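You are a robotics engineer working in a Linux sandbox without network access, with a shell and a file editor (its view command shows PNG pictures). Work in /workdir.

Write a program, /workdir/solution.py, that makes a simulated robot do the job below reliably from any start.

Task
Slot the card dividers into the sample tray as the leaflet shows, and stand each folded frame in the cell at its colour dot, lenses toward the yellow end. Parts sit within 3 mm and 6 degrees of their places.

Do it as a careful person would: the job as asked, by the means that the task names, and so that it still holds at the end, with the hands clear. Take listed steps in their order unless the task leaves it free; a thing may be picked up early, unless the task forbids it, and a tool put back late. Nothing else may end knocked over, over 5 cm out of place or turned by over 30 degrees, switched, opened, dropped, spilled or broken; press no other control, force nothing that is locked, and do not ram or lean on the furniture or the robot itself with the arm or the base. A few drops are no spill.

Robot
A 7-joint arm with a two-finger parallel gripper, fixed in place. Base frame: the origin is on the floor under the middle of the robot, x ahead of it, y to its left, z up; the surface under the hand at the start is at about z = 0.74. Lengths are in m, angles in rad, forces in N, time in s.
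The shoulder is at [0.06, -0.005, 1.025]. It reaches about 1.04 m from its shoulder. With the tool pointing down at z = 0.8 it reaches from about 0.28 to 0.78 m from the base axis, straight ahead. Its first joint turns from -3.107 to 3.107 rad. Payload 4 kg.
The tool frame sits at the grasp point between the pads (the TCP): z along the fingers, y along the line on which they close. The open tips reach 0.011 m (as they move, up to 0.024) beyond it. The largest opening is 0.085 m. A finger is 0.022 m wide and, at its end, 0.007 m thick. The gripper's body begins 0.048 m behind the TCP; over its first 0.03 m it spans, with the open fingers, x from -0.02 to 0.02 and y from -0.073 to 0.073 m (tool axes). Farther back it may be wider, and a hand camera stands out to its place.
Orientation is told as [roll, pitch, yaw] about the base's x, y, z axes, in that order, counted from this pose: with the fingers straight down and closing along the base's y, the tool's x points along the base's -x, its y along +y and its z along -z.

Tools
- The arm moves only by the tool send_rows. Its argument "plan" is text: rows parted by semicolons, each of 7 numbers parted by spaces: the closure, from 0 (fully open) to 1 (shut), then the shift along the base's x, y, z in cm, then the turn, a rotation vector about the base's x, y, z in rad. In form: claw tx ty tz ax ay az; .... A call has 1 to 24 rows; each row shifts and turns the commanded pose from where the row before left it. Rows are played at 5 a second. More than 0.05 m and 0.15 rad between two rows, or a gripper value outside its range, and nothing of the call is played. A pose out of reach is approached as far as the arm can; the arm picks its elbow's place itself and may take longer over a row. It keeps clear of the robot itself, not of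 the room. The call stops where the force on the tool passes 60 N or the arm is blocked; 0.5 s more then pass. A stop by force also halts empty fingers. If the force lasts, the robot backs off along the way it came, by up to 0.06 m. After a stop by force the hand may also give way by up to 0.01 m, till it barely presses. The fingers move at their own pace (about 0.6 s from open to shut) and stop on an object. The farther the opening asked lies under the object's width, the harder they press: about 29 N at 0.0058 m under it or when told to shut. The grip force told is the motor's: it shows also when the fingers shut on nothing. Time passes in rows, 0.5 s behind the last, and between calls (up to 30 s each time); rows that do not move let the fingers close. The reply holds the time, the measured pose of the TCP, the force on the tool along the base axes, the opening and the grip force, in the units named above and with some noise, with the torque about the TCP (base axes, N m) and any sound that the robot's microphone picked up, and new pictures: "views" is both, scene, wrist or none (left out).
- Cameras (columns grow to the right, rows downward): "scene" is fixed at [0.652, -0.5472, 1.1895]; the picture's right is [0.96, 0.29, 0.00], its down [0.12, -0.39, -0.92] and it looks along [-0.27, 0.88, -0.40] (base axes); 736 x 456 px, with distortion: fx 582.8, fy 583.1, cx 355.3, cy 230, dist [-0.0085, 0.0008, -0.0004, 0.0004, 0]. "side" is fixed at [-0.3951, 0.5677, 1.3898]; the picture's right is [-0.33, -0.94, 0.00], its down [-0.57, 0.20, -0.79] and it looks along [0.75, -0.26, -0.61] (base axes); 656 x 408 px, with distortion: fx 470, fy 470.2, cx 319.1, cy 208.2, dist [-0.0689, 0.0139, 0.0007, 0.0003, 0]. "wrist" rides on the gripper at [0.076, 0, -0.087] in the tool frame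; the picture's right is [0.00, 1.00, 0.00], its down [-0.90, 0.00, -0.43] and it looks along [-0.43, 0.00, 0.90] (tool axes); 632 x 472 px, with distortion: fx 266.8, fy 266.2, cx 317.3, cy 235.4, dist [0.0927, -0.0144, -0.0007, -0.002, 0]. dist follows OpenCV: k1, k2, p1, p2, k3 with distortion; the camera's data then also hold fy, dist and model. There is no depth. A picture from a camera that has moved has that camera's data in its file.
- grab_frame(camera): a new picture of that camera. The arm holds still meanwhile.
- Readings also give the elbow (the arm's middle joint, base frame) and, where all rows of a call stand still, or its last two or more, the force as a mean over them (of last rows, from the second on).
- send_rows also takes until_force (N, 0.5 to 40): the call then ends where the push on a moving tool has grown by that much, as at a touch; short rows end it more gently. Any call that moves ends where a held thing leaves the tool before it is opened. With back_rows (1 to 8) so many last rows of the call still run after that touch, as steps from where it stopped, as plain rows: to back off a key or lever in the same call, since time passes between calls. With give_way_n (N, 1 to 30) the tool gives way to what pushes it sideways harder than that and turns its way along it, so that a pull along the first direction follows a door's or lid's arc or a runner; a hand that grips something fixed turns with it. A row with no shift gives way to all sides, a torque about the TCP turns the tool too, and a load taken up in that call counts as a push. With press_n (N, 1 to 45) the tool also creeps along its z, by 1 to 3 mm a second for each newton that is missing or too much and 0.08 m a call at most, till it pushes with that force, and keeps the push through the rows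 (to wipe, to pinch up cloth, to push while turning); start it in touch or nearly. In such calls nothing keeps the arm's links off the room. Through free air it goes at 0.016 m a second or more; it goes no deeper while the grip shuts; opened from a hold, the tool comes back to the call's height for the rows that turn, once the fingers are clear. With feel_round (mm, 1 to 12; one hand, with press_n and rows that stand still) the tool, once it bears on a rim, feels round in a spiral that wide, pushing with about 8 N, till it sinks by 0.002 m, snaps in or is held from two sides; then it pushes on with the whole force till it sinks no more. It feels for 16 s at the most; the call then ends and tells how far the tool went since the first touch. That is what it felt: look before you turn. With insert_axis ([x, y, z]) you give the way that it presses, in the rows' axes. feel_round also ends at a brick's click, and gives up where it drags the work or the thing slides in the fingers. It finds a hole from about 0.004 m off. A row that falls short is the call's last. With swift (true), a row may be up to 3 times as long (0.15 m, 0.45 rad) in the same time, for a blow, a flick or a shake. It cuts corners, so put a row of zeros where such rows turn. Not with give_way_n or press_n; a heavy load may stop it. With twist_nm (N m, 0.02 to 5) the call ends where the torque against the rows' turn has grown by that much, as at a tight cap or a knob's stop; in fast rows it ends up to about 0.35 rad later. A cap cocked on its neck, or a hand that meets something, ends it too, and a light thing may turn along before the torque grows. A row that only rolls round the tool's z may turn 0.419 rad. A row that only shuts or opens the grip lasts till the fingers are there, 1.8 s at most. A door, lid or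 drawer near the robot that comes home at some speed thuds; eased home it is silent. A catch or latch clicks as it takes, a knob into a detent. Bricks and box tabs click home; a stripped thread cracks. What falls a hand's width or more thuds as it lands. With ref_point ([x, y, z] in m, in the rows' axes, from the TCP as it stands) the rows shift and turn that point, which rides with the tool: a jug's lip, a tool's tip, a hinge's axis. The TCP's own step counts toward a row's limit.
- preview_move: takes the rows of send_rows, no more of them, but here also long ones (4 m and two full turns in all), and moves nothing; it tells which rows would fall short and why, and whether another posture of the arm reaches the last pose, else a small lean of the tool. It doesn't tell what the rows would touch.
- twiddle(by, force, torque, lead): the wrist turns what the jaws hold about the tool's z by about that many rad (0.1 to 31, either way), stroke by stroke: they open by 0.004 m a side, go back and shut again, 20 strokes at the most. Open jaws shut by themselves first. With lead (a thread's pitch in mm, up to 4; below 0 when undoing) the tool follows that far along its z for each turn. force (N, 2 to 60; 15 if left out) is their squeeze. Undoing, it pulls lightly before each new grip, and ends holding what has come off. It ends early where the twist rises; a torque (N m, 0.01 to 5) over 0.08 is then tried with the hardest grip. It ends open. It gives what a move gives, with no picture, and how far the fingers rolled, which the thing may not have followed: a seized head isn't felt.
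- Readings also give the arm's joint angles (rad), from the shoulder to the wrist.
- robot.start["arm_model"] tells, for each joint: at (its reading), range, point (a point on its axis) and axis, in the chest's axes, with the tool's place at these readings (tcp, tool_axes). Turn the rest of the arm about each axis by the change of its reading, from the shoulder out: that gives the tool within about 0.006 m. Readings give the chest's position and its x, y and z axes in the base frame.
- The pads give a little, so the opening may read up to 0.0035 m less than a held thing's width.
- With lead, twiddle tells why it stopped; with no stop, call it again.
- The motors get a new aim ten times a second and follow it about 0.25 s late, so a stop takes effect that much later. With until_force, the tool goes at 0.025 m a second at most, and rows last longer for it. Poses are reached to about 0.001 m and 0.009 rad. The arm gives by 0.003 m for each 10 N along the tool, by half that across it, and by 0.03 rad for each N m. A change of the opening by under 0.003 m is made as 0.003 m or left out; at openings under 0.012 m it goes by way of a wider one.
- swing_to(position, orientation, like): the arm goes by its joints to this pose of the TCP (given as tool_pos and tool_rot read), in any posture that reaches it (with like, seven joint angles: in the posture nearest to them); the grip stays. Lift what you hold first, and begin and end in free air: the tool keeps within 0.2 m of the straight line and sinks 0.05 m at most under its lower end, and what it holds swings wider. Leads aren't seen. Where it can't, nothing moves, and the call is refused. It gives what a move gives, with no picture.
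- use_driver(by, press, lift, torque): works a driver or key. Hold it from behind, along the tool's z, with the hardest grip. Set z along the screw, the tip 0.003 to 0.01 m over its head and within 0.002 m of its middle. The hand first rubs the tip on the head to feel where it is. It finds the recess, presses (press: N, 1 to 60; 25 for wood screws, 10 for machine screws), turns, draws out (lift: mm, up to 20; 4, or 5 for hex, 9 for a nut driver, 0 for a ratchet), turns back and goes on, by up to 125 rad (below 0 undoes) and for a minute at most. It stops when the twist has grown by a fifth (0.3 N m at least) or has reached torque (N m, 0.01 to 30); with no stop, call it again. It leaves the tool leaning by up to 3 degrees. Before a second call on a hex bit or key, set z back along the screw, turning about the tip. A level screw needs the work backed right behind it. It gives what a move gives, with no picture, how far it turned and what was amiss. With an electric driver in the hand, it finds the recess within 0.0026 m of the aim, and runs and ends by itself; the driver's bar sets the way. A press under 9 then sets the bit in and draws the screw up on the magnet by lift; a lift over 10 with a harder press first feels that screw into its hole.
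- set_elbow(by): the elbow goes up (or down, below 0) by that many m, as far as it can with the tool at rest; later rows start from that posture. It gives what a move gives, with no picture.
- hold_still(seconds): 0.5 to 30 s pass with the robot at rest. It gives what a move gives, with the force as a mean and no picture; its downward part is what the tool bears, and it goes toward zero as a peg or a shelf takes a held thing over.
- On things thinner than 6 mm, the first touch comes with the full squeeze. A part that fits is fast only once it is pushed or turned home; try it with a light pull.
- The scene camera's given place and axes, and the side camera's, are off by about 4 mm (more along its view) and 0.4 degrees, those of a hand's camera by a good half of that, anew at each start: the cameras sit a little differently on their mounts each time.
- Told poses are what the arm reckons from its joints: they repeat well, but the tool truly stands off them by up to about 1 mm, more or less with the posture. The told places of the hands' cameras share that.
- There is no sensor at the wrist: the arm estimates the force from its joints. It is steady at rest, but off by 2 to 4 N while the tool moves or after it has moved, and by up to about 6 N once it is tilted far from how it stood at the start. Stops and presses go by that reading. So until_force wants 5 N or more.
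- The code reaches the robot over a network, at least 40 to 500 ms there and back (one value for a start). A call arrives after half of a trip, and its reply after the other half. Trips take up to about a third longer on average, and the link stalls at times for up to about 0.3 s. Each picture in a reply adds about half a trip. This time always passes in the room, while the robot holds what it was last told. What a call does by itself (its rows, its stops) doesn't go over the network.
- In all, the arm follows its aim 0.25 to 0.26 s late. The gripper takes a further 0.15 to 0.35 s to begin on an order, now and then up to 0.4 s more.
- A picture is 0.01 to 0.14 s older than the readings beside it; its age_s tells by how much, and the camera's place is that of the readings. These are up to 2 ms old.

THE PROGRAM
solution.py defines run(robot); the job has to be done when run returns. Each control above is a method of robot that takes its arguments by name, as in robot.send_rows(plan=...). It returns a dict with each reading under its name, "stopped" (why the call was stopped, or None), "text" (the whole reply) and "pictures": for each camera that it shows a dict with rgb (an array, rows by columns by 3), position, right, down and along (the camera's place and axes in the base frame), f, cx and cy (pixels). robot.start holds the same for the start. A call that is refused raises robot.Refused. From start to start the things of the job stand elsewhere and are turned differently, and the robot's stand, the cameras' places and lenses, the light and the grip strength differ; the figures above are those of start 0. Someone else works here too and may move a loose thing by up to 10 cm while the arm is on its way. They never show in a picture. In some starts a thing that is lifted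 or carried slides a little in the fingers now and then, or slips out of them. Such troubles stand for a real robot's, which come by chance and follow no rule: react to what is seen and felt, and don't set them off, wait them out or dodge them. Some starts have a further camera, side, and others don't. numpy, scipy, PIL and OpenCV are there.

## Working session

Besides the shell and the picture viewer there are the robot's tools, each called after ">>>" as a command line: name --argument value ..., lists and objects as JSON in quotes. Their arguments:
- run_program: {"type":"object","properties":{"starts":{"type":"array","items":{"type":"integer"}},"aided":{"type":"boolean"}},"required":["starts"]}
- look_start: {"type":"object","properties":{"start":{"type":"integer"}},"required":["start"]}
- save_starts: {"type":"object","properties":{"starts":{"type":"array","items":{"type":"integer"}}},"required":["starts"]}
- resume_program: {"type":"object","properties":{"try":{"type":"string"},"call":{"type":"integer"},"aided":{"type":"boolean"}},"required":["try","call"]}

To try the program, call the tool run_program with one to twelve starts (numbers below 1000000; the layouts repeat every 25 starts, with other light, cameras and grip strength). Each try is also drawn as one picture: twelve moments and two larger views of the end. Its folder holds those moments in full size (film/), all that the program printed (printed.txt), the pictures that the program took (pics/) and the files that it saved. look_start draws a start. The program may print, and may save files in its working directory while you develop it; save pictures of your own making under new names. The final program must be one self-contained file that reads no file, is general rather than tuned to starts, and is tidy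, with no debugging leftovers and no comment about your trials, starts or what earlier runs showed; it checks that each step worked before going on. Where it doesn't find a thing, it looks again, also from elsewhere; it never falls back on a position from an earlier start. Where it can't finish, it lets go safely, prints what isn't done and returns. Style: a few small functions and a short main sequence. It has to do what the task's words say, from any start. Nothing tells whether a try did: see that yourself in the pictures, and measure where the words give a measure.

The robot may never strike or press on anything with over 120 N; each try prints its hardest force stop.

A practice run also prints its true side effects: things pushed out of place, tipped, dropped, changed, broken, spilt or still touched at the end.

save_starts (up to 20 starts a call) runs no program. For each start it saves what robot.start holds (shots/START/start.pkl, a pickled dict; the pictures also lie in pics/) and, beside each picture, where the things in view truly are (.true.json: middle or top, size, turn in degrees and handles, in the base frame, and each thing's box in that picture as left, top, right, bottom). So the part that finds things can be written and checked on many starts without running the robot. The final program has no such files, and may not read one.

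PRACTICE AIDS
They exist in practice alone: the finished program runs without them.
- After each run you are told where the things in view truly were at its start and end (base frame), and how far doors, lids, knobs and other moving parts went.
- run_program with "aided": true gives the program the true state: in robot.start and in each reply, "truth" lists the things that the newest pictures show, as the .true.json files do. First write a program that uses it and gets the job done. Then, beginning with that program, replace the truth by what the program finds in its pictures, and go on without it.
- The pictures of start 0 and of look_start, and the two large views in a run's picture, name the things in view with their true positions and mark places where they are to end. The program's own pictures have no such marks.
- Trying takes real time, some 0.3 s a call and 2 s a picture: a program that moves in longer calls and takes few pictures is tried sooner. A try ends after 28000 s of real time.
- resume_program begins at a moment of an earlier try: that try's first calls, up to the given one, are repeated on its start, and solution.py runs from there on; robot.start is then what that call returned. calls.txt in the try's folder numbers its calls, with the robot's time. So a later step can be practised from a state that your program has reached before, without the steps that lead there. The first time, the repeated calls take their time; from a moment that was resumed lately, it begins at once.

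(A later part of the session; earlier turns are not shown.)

View /workdir/v/scene0.png

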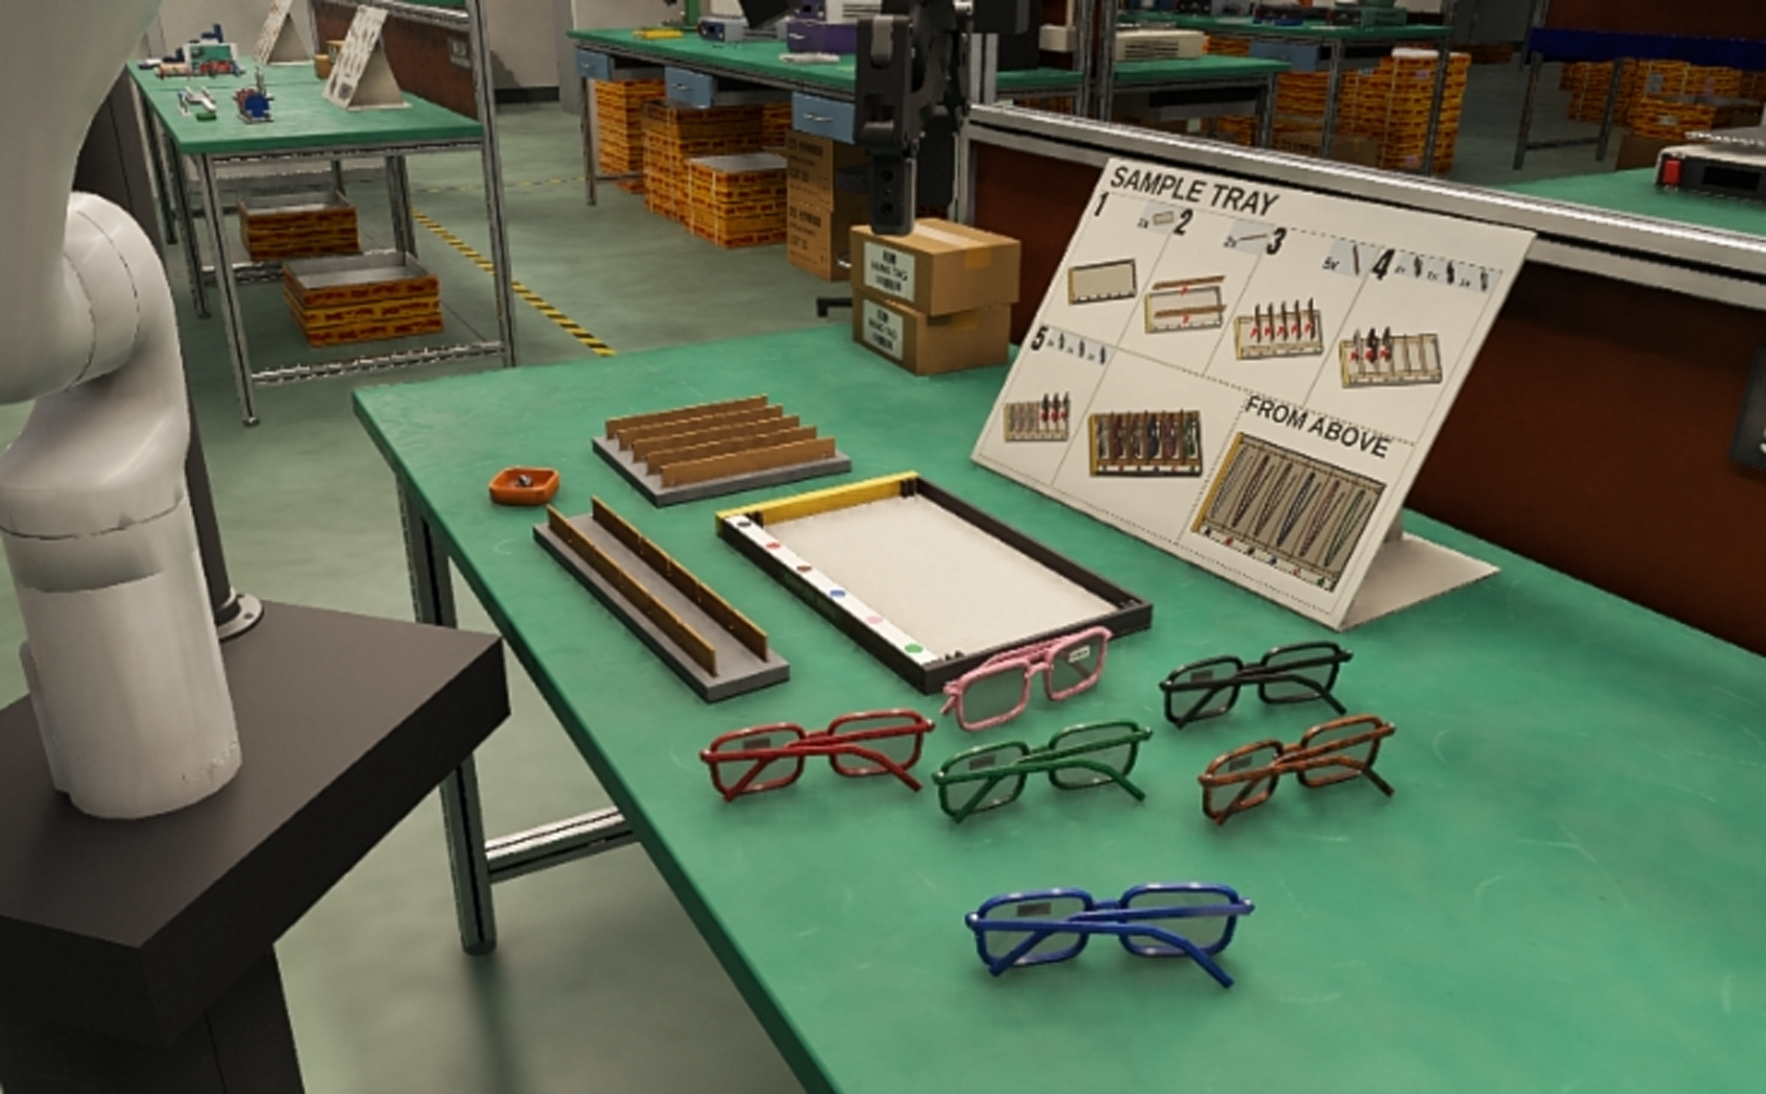

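View /workdir/v/side0.png

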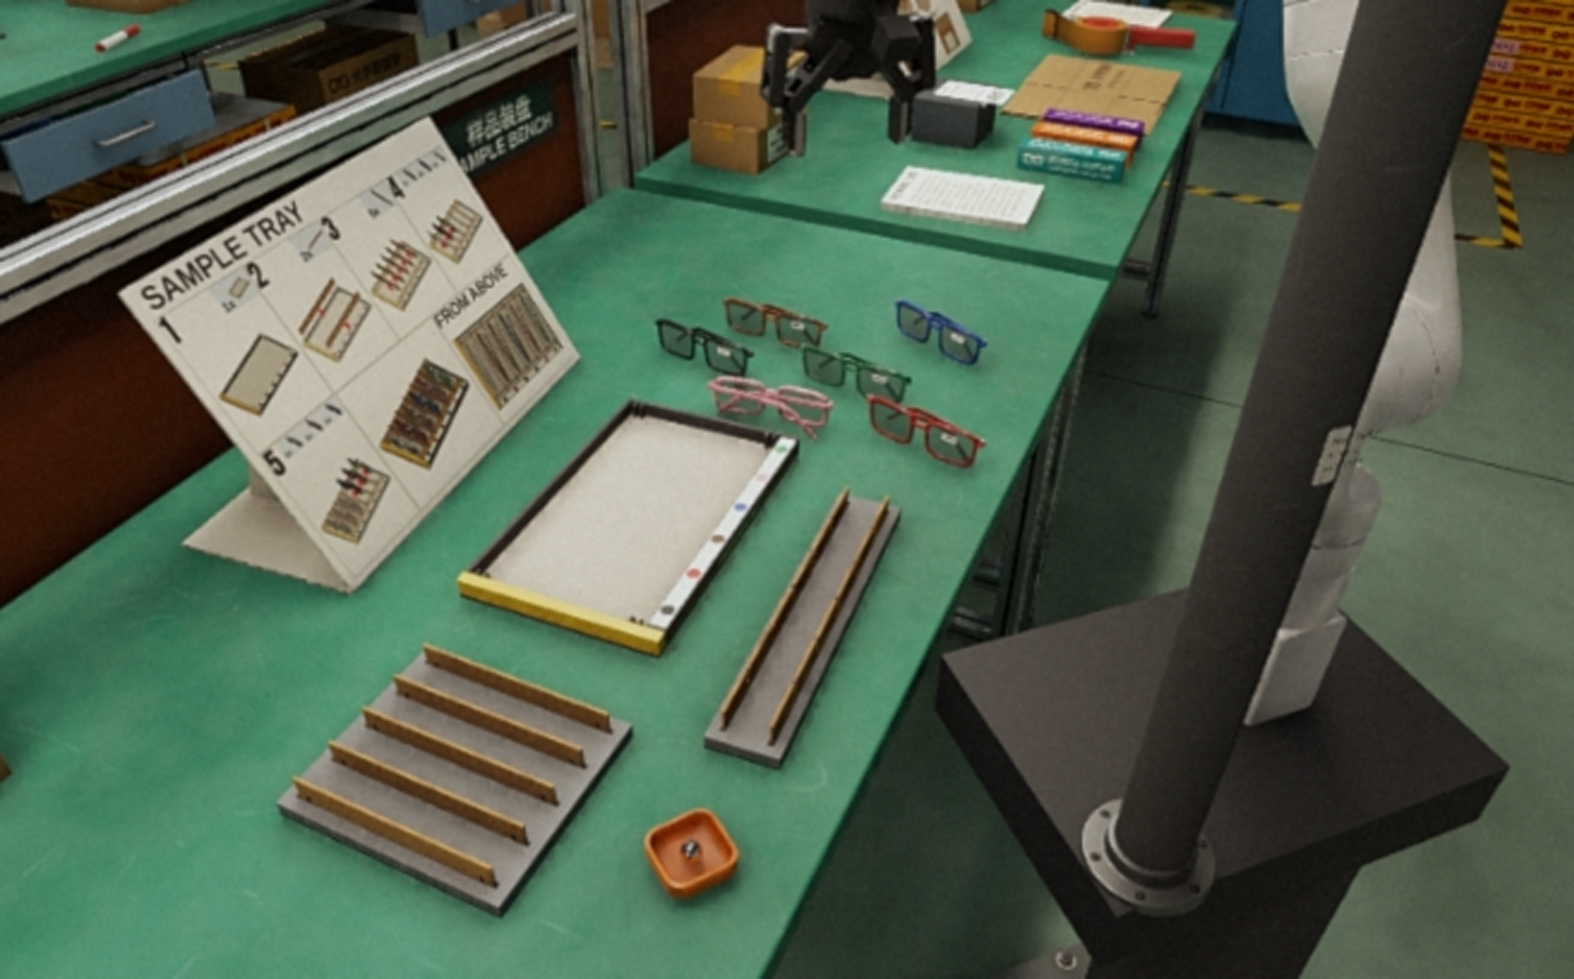

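View /workdir/v/wrist0.png

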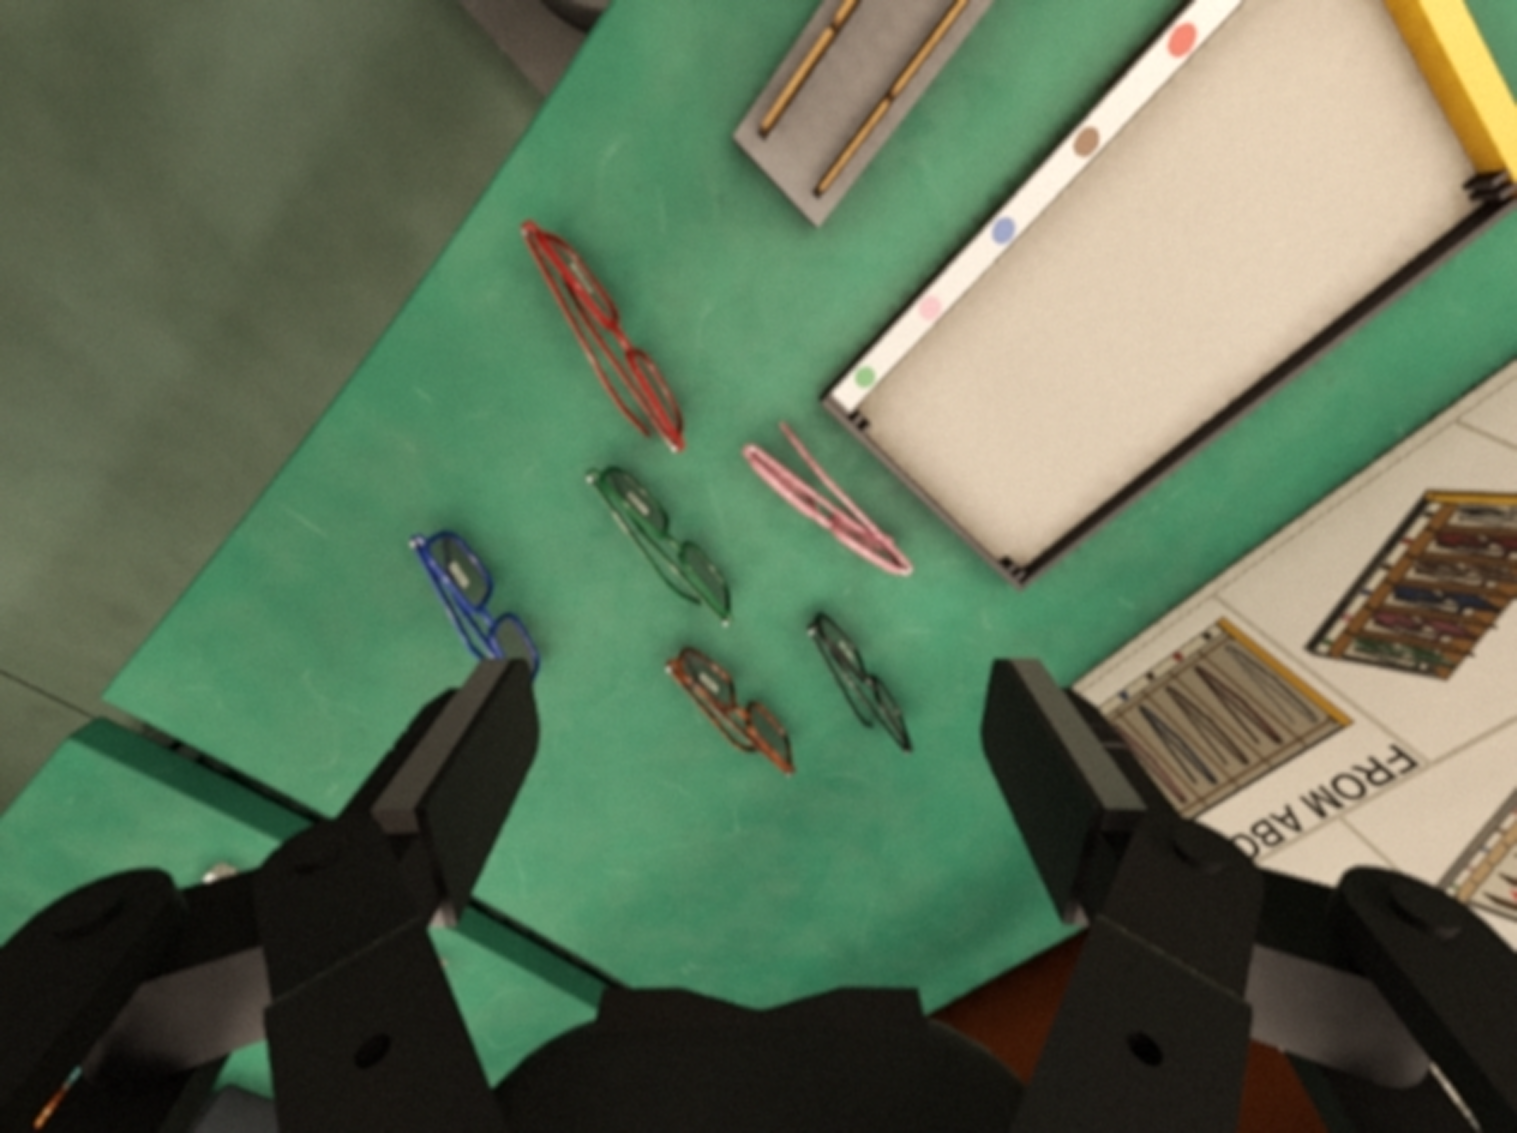

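```bash
cd /workdir; python3 -c "
import cv2, numpy as np
for c in ['scene','wrist','side']:
  for k in range(2):
    ims=[]
    for s in range(1+12*k,13+12*k):
        im=cv2.imread(f'shots/{s}/pics/000_{c}.png')
        im=cv2.resize(im,(640,400 if c!='wrist' else 478))
        cv2.putText(im,str(s),(5,25),0,1,(0,255,255),2)
        ims.append(im)
    cv2.imwrite(f'v/m_{c}{k}.jpg',np.vstack([np.hstack(ims[i:i+3]) for i in range(0,12,3)]))
"

```

```text
(no output)
```

View /workdir/v/m_scene0.jpg

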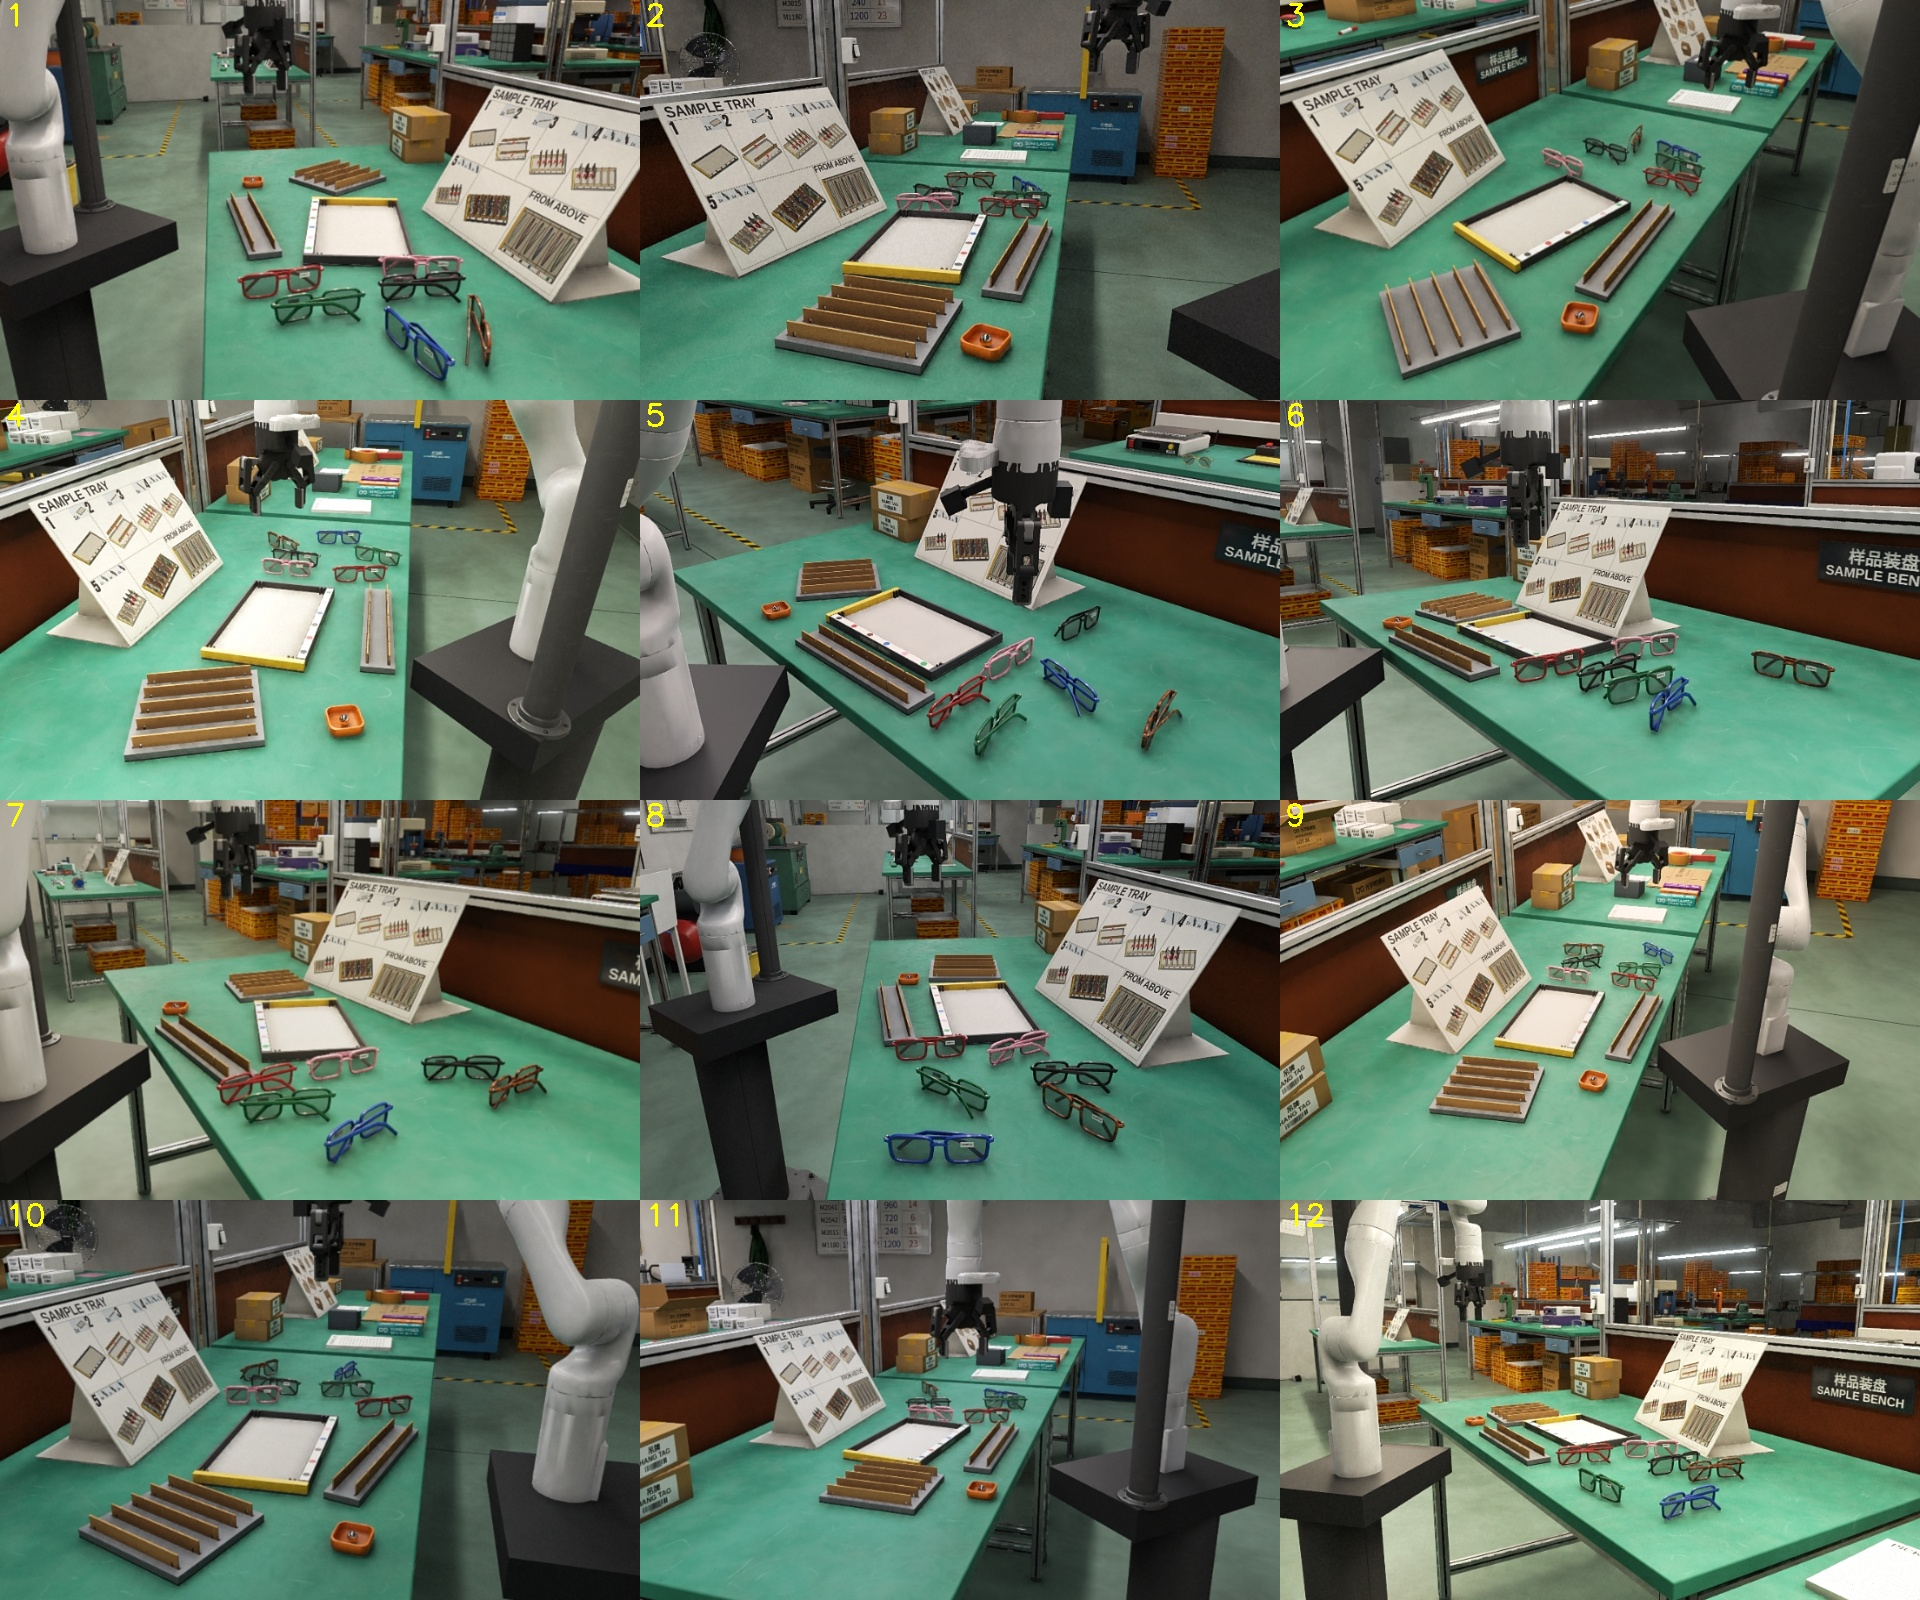

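View /workdir/v/m_wrist0.jpg

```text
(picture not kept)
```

```bash
mkdir -p /workdir/dev && cd /workdir/dev && cat > base.py <<'EOF'
import numpy as np, cv2, pickle, time
from scipy.spatial.transform import Rotation as Rot
DOWN=np.diag([-1.,1.,-1.])
def Rz(a): return Rot.from_rotvec([0,0,a]).as_matrix()
def toolR(yaw,lean=0.,roll=0.): return Rz(yaw)@Rot.from_rotvec([0,lean,0]).as_matrix()@Rot.from_rotvec([roll,0,0]).as_matrix()@DOWN
class Arm:
    def __init__(s,robot):
        s.r=robot; s.last=robot.start; s.grip=0.; s.log=[]
    @property
    def p(s): return np.array(s.last['tool_pos'])
    @property
    def R(s): return Rot.from_euler('xyz',s.last['tool_rot']).as_matrix()@DOWN
    def rows(s,rows,**k):
        plan='; '.join(' '.join('%.5f'%v for v in r) for r in rows)
        s.last=s.r.send_rows(plan=plan,**k)
        s.log.append((plan,k,s.last))
        return s.last
    def go(s,p,R=None,step=0.04,**k):
        R=s.R if R is None else R
        d=np.array(p)-s.p; w=Rot.from_matrix(R@s.R.T).as_rotvec()
        n=int(max(1,np.ceil(np.linalg.norm(d)/step),np.ceil(np.linalg.norm(w)/0.14)))
        row=[s.grip,*(100*d/n),*(w/n)]
        while n>24: s.rows([row]*24); n-=24
        s.rows([row]*n,**k)
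        print('go',np.round(p,4),'err mm',np.round(1000*(s.p-p),1),'rot',np.round(Rot.from_matrix(s.R@R.T).as_rotvec(),4),'q',s.last['joint angles'],'F',s.last['contact_force'],s.last['stopped'],'t',s.last['time_s'])
        return s.last
    def set(s,c,**k):
        s.grip=c; s.rows([[c,0,0,0,0,0,0]],**k); print('grip',c,s.last['grip_width'],s.last['grasp_force'],s.last['contact_force'],s.last['time_s'])
    def shot(s,cam='wrist'):
        r=s.r.grab_frame(camera=cam); s.log.append(('grab',cam,r)); return r
EOF
cat > ex1.py <<'EOF'
def run(robot):
    A=Arm(robot)
    print(robot.start.keys()); print(type(robot.start['truth']))
    c=np.array([.416,.397,0]); a=np.radians(-42); T=Rz(a)
    def P(x,y,z): return c+T@np.array([x,y,0])+[0,0,z]
    y0=a+np.pi/2
    def view(p,R,both=False):
        A.go(p,R); r=A.shot(); 
        if both: A.shot('scene'); A.shot('side')
        return r
    r=view(P(0,-.03,1.0),toolR(y0),True)
    print(r.keys()); print(r['text']); print(A.last['text'])
    view(P(0,0.0,.9),toolR(y0))
    view(P(0,0.03,.85),toolR(y0))
    # leaflet
    view(P(0,0.09,.97),toolR(y0,-0.35),True)
    view(P(0,0.0,.9),toolR(y0))
    # corners
    for x in (-.135,.135):
        view(P(x,0.0,.86),toolR(y0))
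        view(P(x,0.0,.79),toolR(y0))
        view(P(x,0.06,.79),toolR(y0))
        view(P(x,-0.06,.79),toolR(y0))
        A.go(P(x,0.0,.86))
    view(P(0,0,.9),toolR(a))
    view(P(-.06,0.0,.80),toolR(a))
    view(P(-.06,-0.07,.79),toolR(a))
    view(P(.11,-0.07,.79),toolR(a))
    view(P(0,0,.9),toolR(a))
    view(P(0,0,.9),toolR(y0))
    view(P(0,0,.9),toolR(a+np.pi))
    view(P(.06,-0.07,.79),toolR(a+np.pi))
    view(P(-.11,-0.07,.79),toolR(a+np.pi))
    view(P(0,0,.9),toolR(a+np.pi))
    view(P(0,0,.9),toolR(y0))
    # long holder
    view([.2375+.02,.2975+.02,.9],toolR(y0))
    view([.2375+.0,.2975+.0,.81],toolR(y0))
    view([.2375+.07,.2975-.06,.81],toolR(y0))
    A.go([.2375+.02,.2975+.02,.9])
    # short holder
    view([.173+.03,.597+.03,.9],toolR(np.pi/4))
    view([.173,.597,.81],toolR(np.pi/4))
    view([.173,.597,.9],toolR(np.pi*3/4))
    view([.173+.03,.597-.03,.81],toolR(np.pi*3/4))
    view([.173,.597,.92],toolR(np.pi*3/4))
    # frames
    view([.5,.2,.95],toolR(y0))
    f=np.array([.611,-.003,0]); fa=np.radians(22)
    view(f+[0,0,.9],toolR(fa))
    view(f+Rz(fa)@[.07,0,.86],toolR(fa))
    view(f+[0,0,.82],toolR(fa),True)
    view(f+[0,0,.82],toolR(fa+np.pi/2))
    view(f+Rz(fa+np.pi/2)@[.07,0,.84],toolR(fa+np.pi/2))
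    view(f+[0,0,.82],toolR(fa))
    view(f+[0,0,.82],toolR(fa-np.pi/2))
    view(f+Rz(fa-np.pi/2)@[.07,0,.84],toolR(fa-np.pi/2))
    A.go(f+[0,0,.95],toolR(0))
    for g in (.2,.4,.5,.6,.7,.75,.8,.85,.9,.95,1.,.9,.8,.7,0):
        A.set(g)
        if g in (.7,1.): A.shot()
    pickle.dump(A.log,open('log.pkl','wb'))
EOF
cat base.py ex1.py > ../solution.py
```

```text
(no output)
```

>>> run_program --starts '[0]' --aided true

```text
start 0: the program ran to its end; ended at 103 s after 110 calls; force stops 0; side effects: none; picture: runs/003_start0/film.png
truly, at the start (base frame, m): sample tray middle [0.416, 0.397, 0.75], turned -42.0 degrees; long card divider middle [0.225, 0.283, 0.758], turned -41.0 degrees; long card divider middle [0.25, 0.312, 0.758], turned -41.0 degrees; short card divider middle [0.121, 0.648, 0.758], turned 45.0 degrees; short card divider middle [0.147, 0.623, 0.758], turned 45.0 degrees; short card divider middle [0.173, 0.597, 0.758], turned 45.0 degrees; short card divider middle [0.198, 0.572, 0.758], turned 45.0 degrees; short card divider middle [0.224, 0.547, 0.758], turned 45.0 degrees; sample frame middle [0.668, 0.261, 0.761], turned -145.0 degrees; sample frame middle [0.433, 0.104, 0.761], turned -148.0 degrees; sample frame middle [0.694, 0.167, 0.761], turned -138.0 degrees; sample frame middle [0.611, -0.003, 0.761], turned -158.0 degrees; sample frame middle [0.534, 0.228, 0.761], turned 52.0 degrees; sample frame middle [0.558, 0.125, 0.761], turned -142.0 degrees; left temple middle [0.52, 0.235, 0.766], turned to 8.0 degrees (shut 8.0, open 90.0); right temple middle [0.532, 0.234, 0.766], turned to 0.0 degrees (shut 0.0, open 90.0)
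truly, at the end (base frame, m): sample tray middle [0.416, 0.397, 0.75], turned -42.0 degrees; long card divider middle [0.225, 0.283, 0.758], turned -41.0 degrees; long card divider middle [0.25, 0.312, 0.758], turned -41.0 degrees; short card divider middle [0.121, 0.648, 0.758], turned 45.0 degrees; short card divider middle [0.147, 0.623, 0.758], turned 45.0 degrees; short card divider middle [0.173, 0.597, 0.758], turned 45.0 degrees; short card divider middle [0.198, 0.572, 0.758], turned 45.0 degrees; short card divider middle [0.224, 0.547, 0.758], turned 45.0 degrees; sample frame middle [0.668, 0.261, 0.761], turned -145.0 degrees; sample frame middle [0.433, 0.104, 0.761], turned -148.0 degrees; sample frame middle [0.694, 0.167, 0.761], turned -138.0 degrees; sample frame middle [0.611, -0.003, 0.761], turned -158.0 degrees; sample frame middle [0.534, 0.228, 0.761], turned 52.0 degrees; sample frame middle [0.558, 0.125, 0.761], turned -142.0 degrees; right temple middle [0.61, -0.009, 0.766], turned to 0.0 degrees (shut 0.0, open 90.0); left temple middle [0.62, -0.015, 0.766], turned to 8.0 degrees (shut 8.0, open 90.0)
truly, parts that move: left temple turns from 8 (shut) to 90 (open) degrees: 8 at the start, 8 to 8 on the way, 8 at the end; right temple turns from 0 (shut) to 90 (open) degrees: 0 at the start, 0 to 0 on the way, 0 at the end
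 F [0.1, -0.4, -0.7] None t 60.3
go [0.173 0.597 0.92 ] err mm [ -0.1  -1.  -44.6] rot [ 0.0014 -0.0039 -0.3912] q [0.955, 1.436, -1.834, 1.084, 1.576, 1.868, 3.053] F [0.0, 0.1, -0.8] None t 62.0
go [0.5  0.2  0.95] err mm [ 1.5 -0.9 -0.6] rot [0.006  0.0067 0.0012] q [-0.225, 1.206, -1.787, 1.489, 1.206, 1.799, 2.635] F [-0.9, -0.1, -0.1] None t 65.3
go [ 0.611 -0.003  0.9  ] err mm [-0.5  1.5  1.4] rot [-0.0091  0.0039  0.0011] q [-0.545, 1.304, -1.71, 1.302, 1.349, 1.78, 2.728] F [-1.1, -0.4, 0.6] None t 68.1
go [0.6759 0.0232 0.86  ] err mm [-0.5  0.9 -1.2] rot [0.0019 0.0008 0.002 ] q [-0.398, 1.377, -1.644, 1.054, 1.435, 1.73, 2.854] F [-1.0, -0.1, -0.7] None t 69.5
go [ 0.611 -0.003  0.82 ] err mm [-0.4 -1.1  0.9] rot [ 0.0019 -0.0046  0.    ] q [-0.579, 1.424, -1.649, 1.403, 1.44, 1.667, 2.69] F [-0.1, -0.6, 0.7] None t 70.8
go [ 0.611 -0.003  0.82 ] err mm [-1.4 -2.3 -0.1] rot [ 1.0000e-03 -5.6000e-03 -1.1838e+00] q [-0.543, 1.578, -1.885, 1.41, 1.635, 1.88, 3.058] F [-1.2, 0.4, 0.9] None t 73.5
go [0.5848 0.0619 0.84  ] err mm [ 24.8 -67.1 -20. ] rot [ 1.0000e-03 -5.6000e-03 -1.1838e+00] q [-0.543, 1.58, -1.887, 1.41, 1.637, 1.88, 3.06] F [-1.3, 0.5, 0.8] None t 74.5
go [ 0.611 -0.003  0.82 ] err mm [ 0.   0.9 -0.9] rot [ 0.0007 -0.0019  0.    ] q [-0.567, 1.463, -1.702, 1.4, 1.487, 1.716, 2.679] F [0.3, 0.0, -0.3] None t 76.7
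go [ 0.611 -0.003  0.82 ] err mm [ 0.3 -0.1  0.7] rot [-0.0039  0.0017 -0.0002] q [-0.571, 1.403, -1.614, 1.393, 1.414, 1.648, 1.124] F [-0.2, -0.1, -0.5] None t 79.9
go [ 0.6372 -0.0679  0.84  ] err mm [-0.3 -0.6  0.7] rot [0.0083 0.0034 0.0038] q [-0.632, 1.396, -1.646, 1.239, 1.419, 1.695, 1.333] F [-1.1, -0.6, 0.2] None t 81.0
go [ 0.611 -0.003  0.95 ] err mm [ 0.1  0.4 -0.7] rot [ 0.005 -0.007  0.   ] q [-0.55, 1.173, -1.639, 1.236, 1.213, 1.751, 2.409] F [-0.2, -0.4, 0.2] None t 83.6
grip 0.2 0.0684 0.1 [-0.2, -0.4, 0.1] 84.8
grip 0.4 0.0511 0.1 [-0.2, -0.3, 0.2] 86.0
grip 0.5 0.0425 0.0 [-0.2, -0.4, 0.1] 87.2
grip 0.6 0.0344 0.1 [-0.2, -0.4, 0.1] 88.5
grip 0.7 0.0252 0.1 [-0.2, -0.4, 0.2] 89.5
grip 0.75 0.0211 0.2 [-0.2, -0.3, 0.1] 90.9
grip 0.8 0.017 0.0 [-0.2, -0.4, 0.2] 92.1
grip 0.85 0.0133 0.2 [-0.3, -0.4, 0.1] 93.1
grip 0.9 0.0085 0.1 [-0.3, -0.4, 0.1] 94.1
grip 0.95 0.0052 0.0 [-0.3, -0.4, 0.1] 95.7
grip 1.0 0.0 23.2 [-0.2, -0.4, 0.1] 96.9
grip 0.9 0.0081 0.0 [-0.2, -0.4, 0.1] 98.3
grip 0.8 0.0166 0.0 [-0.2, -0.3, 0.1] 99.7
grip 0.7 0.0259 0.0 [-0.2, -0.3, 0.1] 100.9
grip 0 0.0851 0.0 [-0.2, -0.3, 0.1] 102.7
```

```bash
cd /workdir; ls runs/003_start0 runs/003_start0/pics | head -30; head -c 6000 runs/003_start0/printed.txt; head -5 runs/003_start0/calls.txt
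```

```text
runs/003_start0:
calls.txt
film
film.png
log.pkl
pics
printed.txt
solution.py

runs/003_start0/pics:
000_scene.json
000_scene.png
000_side.json
000_side.png
000_wrist.json
000_wrist.png
002_wrist.json
002_wrist.png
003_scene.json
003_scene.png
004_side.json
004_side.png
006_wrist.json
006_wrist.png
008_wrist.json
008_wrist.png
010_wrist.json
010_wrist.png
011_scene.json
011_scene.png
dict_keys(['stopped', 'text', 'time_s', 'tool_pos', 'tool_rot', 'contact_force', 'torque', 'grip_width', 'grasp_force', 'joint angles', 'elbow', 'chest position', 'chest axes', 'truth', 'pictures', 'arm_model'])
<class 'list'>
go [0.3959 0.3747 1.    ] err mm [ 0.2 -0.4 -0.2] rot [-0.0036  0.0005  0.0002] q [0.414, 0.613, -0.764, 1.326, 0.421, 1.367, 2.81] F [-0.3, -1.4, 0.1] None t 1.8
dict_keys(['stopped', 'text', 'taken', 'truth', 'pictures'])
taken
time_s: 1.8
tool_pos: [0.3961, 0.3743, 0.9998]
tool_rot: [-0.002, 0.003, 0.838]
contact_force: [-0.3, -1.4, 0.1]
torque: [0.12, 0.0, 0.14]
grip_width: 0.0851
grasp_force: 0.0
joint angles: [0.414, 0.613, -0.764, 1.326, 0.421, 1.367, 2.81]
elbow: [0.2811, 0.089, 1.3711]
joints allow a turn about the tool's z of: [6.283, -0.698]
chest position: [-0.0, 0.0001, 1.025]
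chest axes: [[1.0, 0.0001, 0.0], [-0.0001, 1.0, 0.0], [0.0, 0.0, 1.0]]
go [0.416 0.397 0.9  ] err mm [-0.4  0.7  0.1] rot [0.0013 0.0015 0.0022] q [0.457, 0.77, -0.709, 1.391, 0.511, 1.168, 2.756] F [-0.1, 0.4, -0.2] None t 3.5
go [0.4361 0.4193 0.85  ] err mm [ 0.5 -0.4 -0.6] rot [0.0027 0.003  0.0022] q [0.497, 0.888, -0.668, 1.326, 0.56, 1.117, 2.752] F [0.2, -0.9, 1.1] None t 4.6
go [0.4762 0.4639 0.97  ] err mm [-0.2 -0.5  1.2] rot [-0.0037 -0.0055 -0.0062] q [0.456, 0.668, -0.696, 1.374, 0.585, 0.93, 2.723] F [-1.6, -0.2, -0.4] None t 6.2
go [0.416 0.397 0.9  ] err mm [-0.5 -0.2 -0.8] rot [ 0.0036 -0.0005 -0.0058] q [0.459, 0.764, -0.698, 1.398, 0.506, 1.157, 2.752] F [-1.5, -0.4, -0.2] None t 7.9
go [0.3157 0.4873 0.86  ] err mm [ 0.2 -0.1 -0.1] rot [-0.0015  0.0013  0.0002] q [0.74, 0.846, -0.661, 1.368, 0.539, 1.11, 2.503] F [-0.8, -0.2, -0.8] None t 9.5
go [0.3157 0.4873 0.79  ] err mm [-0.6  0.7 -0.2] rot [0.0005 0.0036 0.0032] q [0.756, 0.942, -0.618, 1.428, 0.602, 0.965, 2.457] F [-1.0, -1.0, 0.6] None t 10.7
go [0.3558 0.5319 0.79  ] err mm [0.5 0.6 0.3] rot [ 0.0022 -0.002   0.0012] q [0.787, 1.047, -0.618, 1.166, 0.599, 1.1, 2.555] F [-0.5, -0.3, -0.5] None t 12.0
go [0.2755 0.4427 0.79  ] err mm [ 0.4 -0.7  0.5] rot [ 0.0037 -0.0033  0.0012] q [0.752, 0.836, -0.599, 1.667, 0.609, 0.827, 2.361] F [-1.2, 1.0, -0.1] None t 13.7
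go [0.3157 0.4873 0.86  ] err mm [-0.9  0.6 -0.4] rot [-0.0024  0.0048  0.001 ] q [0.74, 0.845, -0.661, 1.374, 0.539, 1.105, 2.501] F [-0.3, -0.2, -0.5] None t 15.1
go [0.5163 0.3067 0.86  ] err mm [0.9 0.4 0.3] rot [-0.0015  0.0013 -0.0038] q [0.225, 0.86, -0.705, 1.365, 0.576, 1.126, 2.971] F [-1.0, 0.8, -1.1] None t 17.1
go [0.5163 0.3067 0.79  ] err mm [-0.3 -0.7  0.5] rot [-0.0048 -0.0024 -0.0038] q [0.244, 0.949, -0.653, 1.433, 0.644, 0.979, 2.915] F [-1.5, -0.8, 0.5] None t 18.3
go [0.5565 0.3513 0.79  ] err mm [0.  0.1 0.1] rot [0.0042 0.0016 0.0032] q [0.321, 1.058, -0.658, 1.166, 0.632, 1.112, 2.986] F [0.4, -1.3, -0.2] None t 19.7
go [0.4762 0.2621 0.79  ] err mm [-0.6 -0.4  0.3] rot [-0.0013 -0.0015  0.0032] q [0.162, 0.859, -0.665, 1.665, 0.668, 0.859, 2.871] F [-0.5, 0.7, 0.0] None t 21.4
go [0.5163 0.3067 0.86  ] err mm [ 0.2  0.2 -0.7] rot [-0.0022  0.002   0.    ] q [0.218, 0.866, -0.723, 1.368, 0.592, 1.131, 2.965] F [-1.3, 0.0, -0.4] None t 22.8
go [0.416 0.397 0.9  ] err mm [ 0.4 -0.5  0.4] rot [-0.0028 -0.0001 -0.005 ] q [0.644, 0.686, -0.339, 1.398, 0.241, 1.101, 1.382] F [-1.7, -0.5, -0.7] None t 25.8
go [0.3714 0.4371 0.8   ] err mm [0.1 0.6 0.3] rot [-0.0005 -0.0036 -0.002 ] q [0.778, 0.827, -0.302, 1.489, 0.297, 0.869, 1.227] F [-1.3, -1.1, 0.6] None t 27.1
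go [0.3246 0.3851 0.79  ] err mm [-0.2 -0.4 -0.6] rot [ 0.0024 -0.0048 -0.002 ] q [0.775, 0.73, -0.295, 1.768, 0.316, 0.686, 1.162] F [-1.0, 0.8, 0.3] None t 28.3
go [0.4509 0.2714 0.79  ] err mm [-0.5  0.8  0. ] rot [-0.0024  0.0048  0.002 ] q [0.403, 0.749, -0.316, 1.723, 0.323, 0.728, 1.525] F [-1.4, -0.8, 0.9] None t 30.8
go [0.416 0.397 0.9  ] err mm [ 1.  -1.2 -0.4] rot [ 0.0001 -0.0028  0.    ] q [0.627, 0.688, -0.367, 1.405, 0.262, 1.094, 1.372] F [0.2, -0.1, -0.3] None t 33.3
go [0.416 0.397 0.9  ] err mm [-1.1  1.1  0.2] rot [0.0007 0.0007 0.0032] q [0.44, 0.784, -0.749, 1.389, 0.545, 1.182, 2.733] F [-0.9, -0.4, -0.7] None t 37.3
go [0.416 0.397 0.9  ] err mm [-0.3 -0.6  0.2] rot [-5.000e-04 -3.700e-03 -7.556e-01] q [0.335, 1.501, -2.044, 1.389, 1.59, 2.049, 3.06] F [-0.4, -0.7, -0.7] None t 40.0
go [0.4137 0.3048 0.79  ] err mm [  1.6  91.9 110.6] rot [-0.0023 -0.0046 -0.7555] q [0.337, 1.499, -2.042, 1.388, 1.588, 2.049, 3.058] F [-0.4, -0.5, -0.5] None t 41.0
go [0.2874 0.4186 0.79  ] err mm [126.1 -22.7 108.2] rot [-0.0009 -0.005  -0.7475] q [0.335, 1.503, -2.04, 1.398, 1.588, 2.047, 3.06] F [-0.8, -1.2, -0.6] None t 41.9
go [0.416 0.397 0.9  ] err mm [-3.4 -1.3 -1.5] rot [ 0.     -0.0069 -0.7475] q [0.335, 1.503, -2.04, 1.401, 1.587, 2.047, 3.056] F [-0.4, -1.2, -0.5] None t 42.9
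go [0.416 0.397 0.9  ] err mm [ 0.7 -0.2 -0.3] rot [0.002  0.0022 0.0002] q [0.257, 1.29, -1.702, 1.381, 1.312, 1.745, 2.302] F [0.2, 0.0, 0.5] None t 44.9
go [0.2575 0.3175 0.9   ] err mm [ 0.  -0.7  0.1] rot [ 0.0057 -0.0011  0.0012] q [0.199, 1.201, -1.803, 1.946, 1.147, 1.634, 1.777] F [-0.3, 0.4, 0.1] None t 46.8
go [0.2375 0.2975 0.81  ] err mm [-0.8  0.7 -0.1] rot [-0.0028 -0.0001  0.0012] q [0.222, 1.33, -1.655, 2.129, 1.321, 1.515, 1.628] F [-0.1, -0.8, 0.6] None t 48.2
go [0.3075 0.2375 0.81  ] err mm [1.  0.1 0.4] rot [0.002  0.0022 0.0032] q [-0.051, 1.368, -1.695, 2.14, 1.333, 1.562, 1.881] F [-1.2, -1.1, 1.0] None t 49.6
go [0.2575 0.3175 0.9   ] err mm [-0.4  0.4 -0.5] rot [-0.0035 -0.0009 -0.001 ] q [0.201, 1.183, -1.78, 1.939, 1.134, 1.614, 1.791] F [-1.0, -1.1, -0.7] None t 51.9
go [0.203 0.627 0.9  ] err mm [ 0.2 -0.8  1.7] rot [ 0.0028 -0.     -0.0014] q [0.99, 1.269, -1.513, 0.845, 1.307, 1.724, 2.08] F [-0.9, -0.8, -0.7] None t 54.9
go [0.173 0.597 0.81 ] err mm [-0.3 -0.4 -1.1] rot [ 0.0007 -0.0035 -0.0014] q [0.915, 1.377, -1.484, 1.152, 1.363, 1.573, 1.868] F [-0.8, 0.2, 0.2] None t 56.2
go [0.173 0.597 0.9  ] err mm [ -0.6   0.1 -22.6] rot [ 0.   1 1.8 s send_rows
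2 1.9 s grab_frame
3 2.0 s grab_frame
4 2.2 s grab_frame
5 3.5 s send_rows
```

```bash
cd /workdir; ls runs/003_start0/pics/*wrist.png | xargs -n1 basename | tr '\n' ' '; cat > dev/mont.py <<'EOF'
import sys,cv2,numpy as np
def mont(files,out,cols=3,scale=1.0,crop=None):
    ims=[]
    for f in files:
        im=cv2.imread(f) if isinstance(f,str) else f
        if crop: im=im[crop[1]:crop[3],crop[0]:crop[2]]
        im=cv2.resize(im,None,fx=scale,fy=scale,interpolation=cv2.INTER_CUBIC)
        if isinstance(f,str): cv2.putText(im,f.split('/')[-1][:-4],(5,20),0,.6,(0,255,255),2)
        ims.append(im)
    h=max(i.shape[0] for i in ims); w=max(i.shape[1] for i in ims)
    ims=[cv2.copyMakeBorder(i,0,h-i.shape[0],0,w-i.shape[1],0) for i in ims]
    while len(ims)%cols: ims.append(np.zeros_like(ims[0]))
    cv2.imwrite(out,np.vstack([np.hstack(ims[i:i+cols]) for i in range(0,len(ims),cols)]))
if __name__=='__main__':
    d=sys.argv[1]; cols=int(sys.argv[2]); sc=float(sys.argv[3])
    import glob
    mont([glob.glob(f'{d}/pics/{int(n):03d}_*.png')[-1] for n in sys.argv[4].split(',')],'/workdir/v/m.jpg',cols,sc,[int(v) for v in sys.argv[5].split(',')] if len(sys.argv)>5 else None)
EOF
python3 dev/mont.py runs/003_start0 2 1.5 6,10,17,19
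```

```text
000_wrist.png 002_wrist.png 006_wrist.png 008_wrist.png 010_wrist.png 014_wrist.png 016_wrist.png 018_wrist.png 021_wrist.png 023_wrist.png 027_wrist.png 029_wrist.png 031_wrist.png 033_wrist.png 037_wrist.png 039_wrist.png 042_wrist.png 044_wrist.png 047_wrist.png 049_wrist.png 052_wrist.png 054_wrist.png 056_wrist.png 058_wrist.png 060_wrist.png 063_wrist.png 065_wrist.png 067_wrist.png 071_wrist.png 073_wrist.png 076_wrist.png 078_wrist.png 080_wrist.png 083_wrist.png 085_wrist.png 087_wrist.png 090_wrist.png 094_wrist.png 096_wrist.png 099_wrist.png 101_wrist.png 103_wrist.png 112_wrist.png 120_wrist.png 125_wrist.png Traceback (most recent call last):
  File "/workdir/dev/mont.py", line 17, in <module>
    mont([glob.glob(f'{d}/pics/{int(n):03d}_*.png')[-1] for n in sys.argv[4].split(',')],'/workdir/v/m.jpg',cols,sc,[int(v) for v in sys.argv[5].split(',')] if len(sys.argv)>5 else None)
          ~~~~~~~~~~~~~~~~~~~~~~~~~~~~~~~~~~~~~~~~~^^^^
IndexError: list index out of range
```

View /workdir/v/m.jpg

```text
The path /workdir/v/m.jpg does not exist. Please provide a valid path.
```

```bash
cd /workdir; python3 dev/mont.py runs/003_start0 2 1.5 6,10,18,21
```

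```text
(no output)
```

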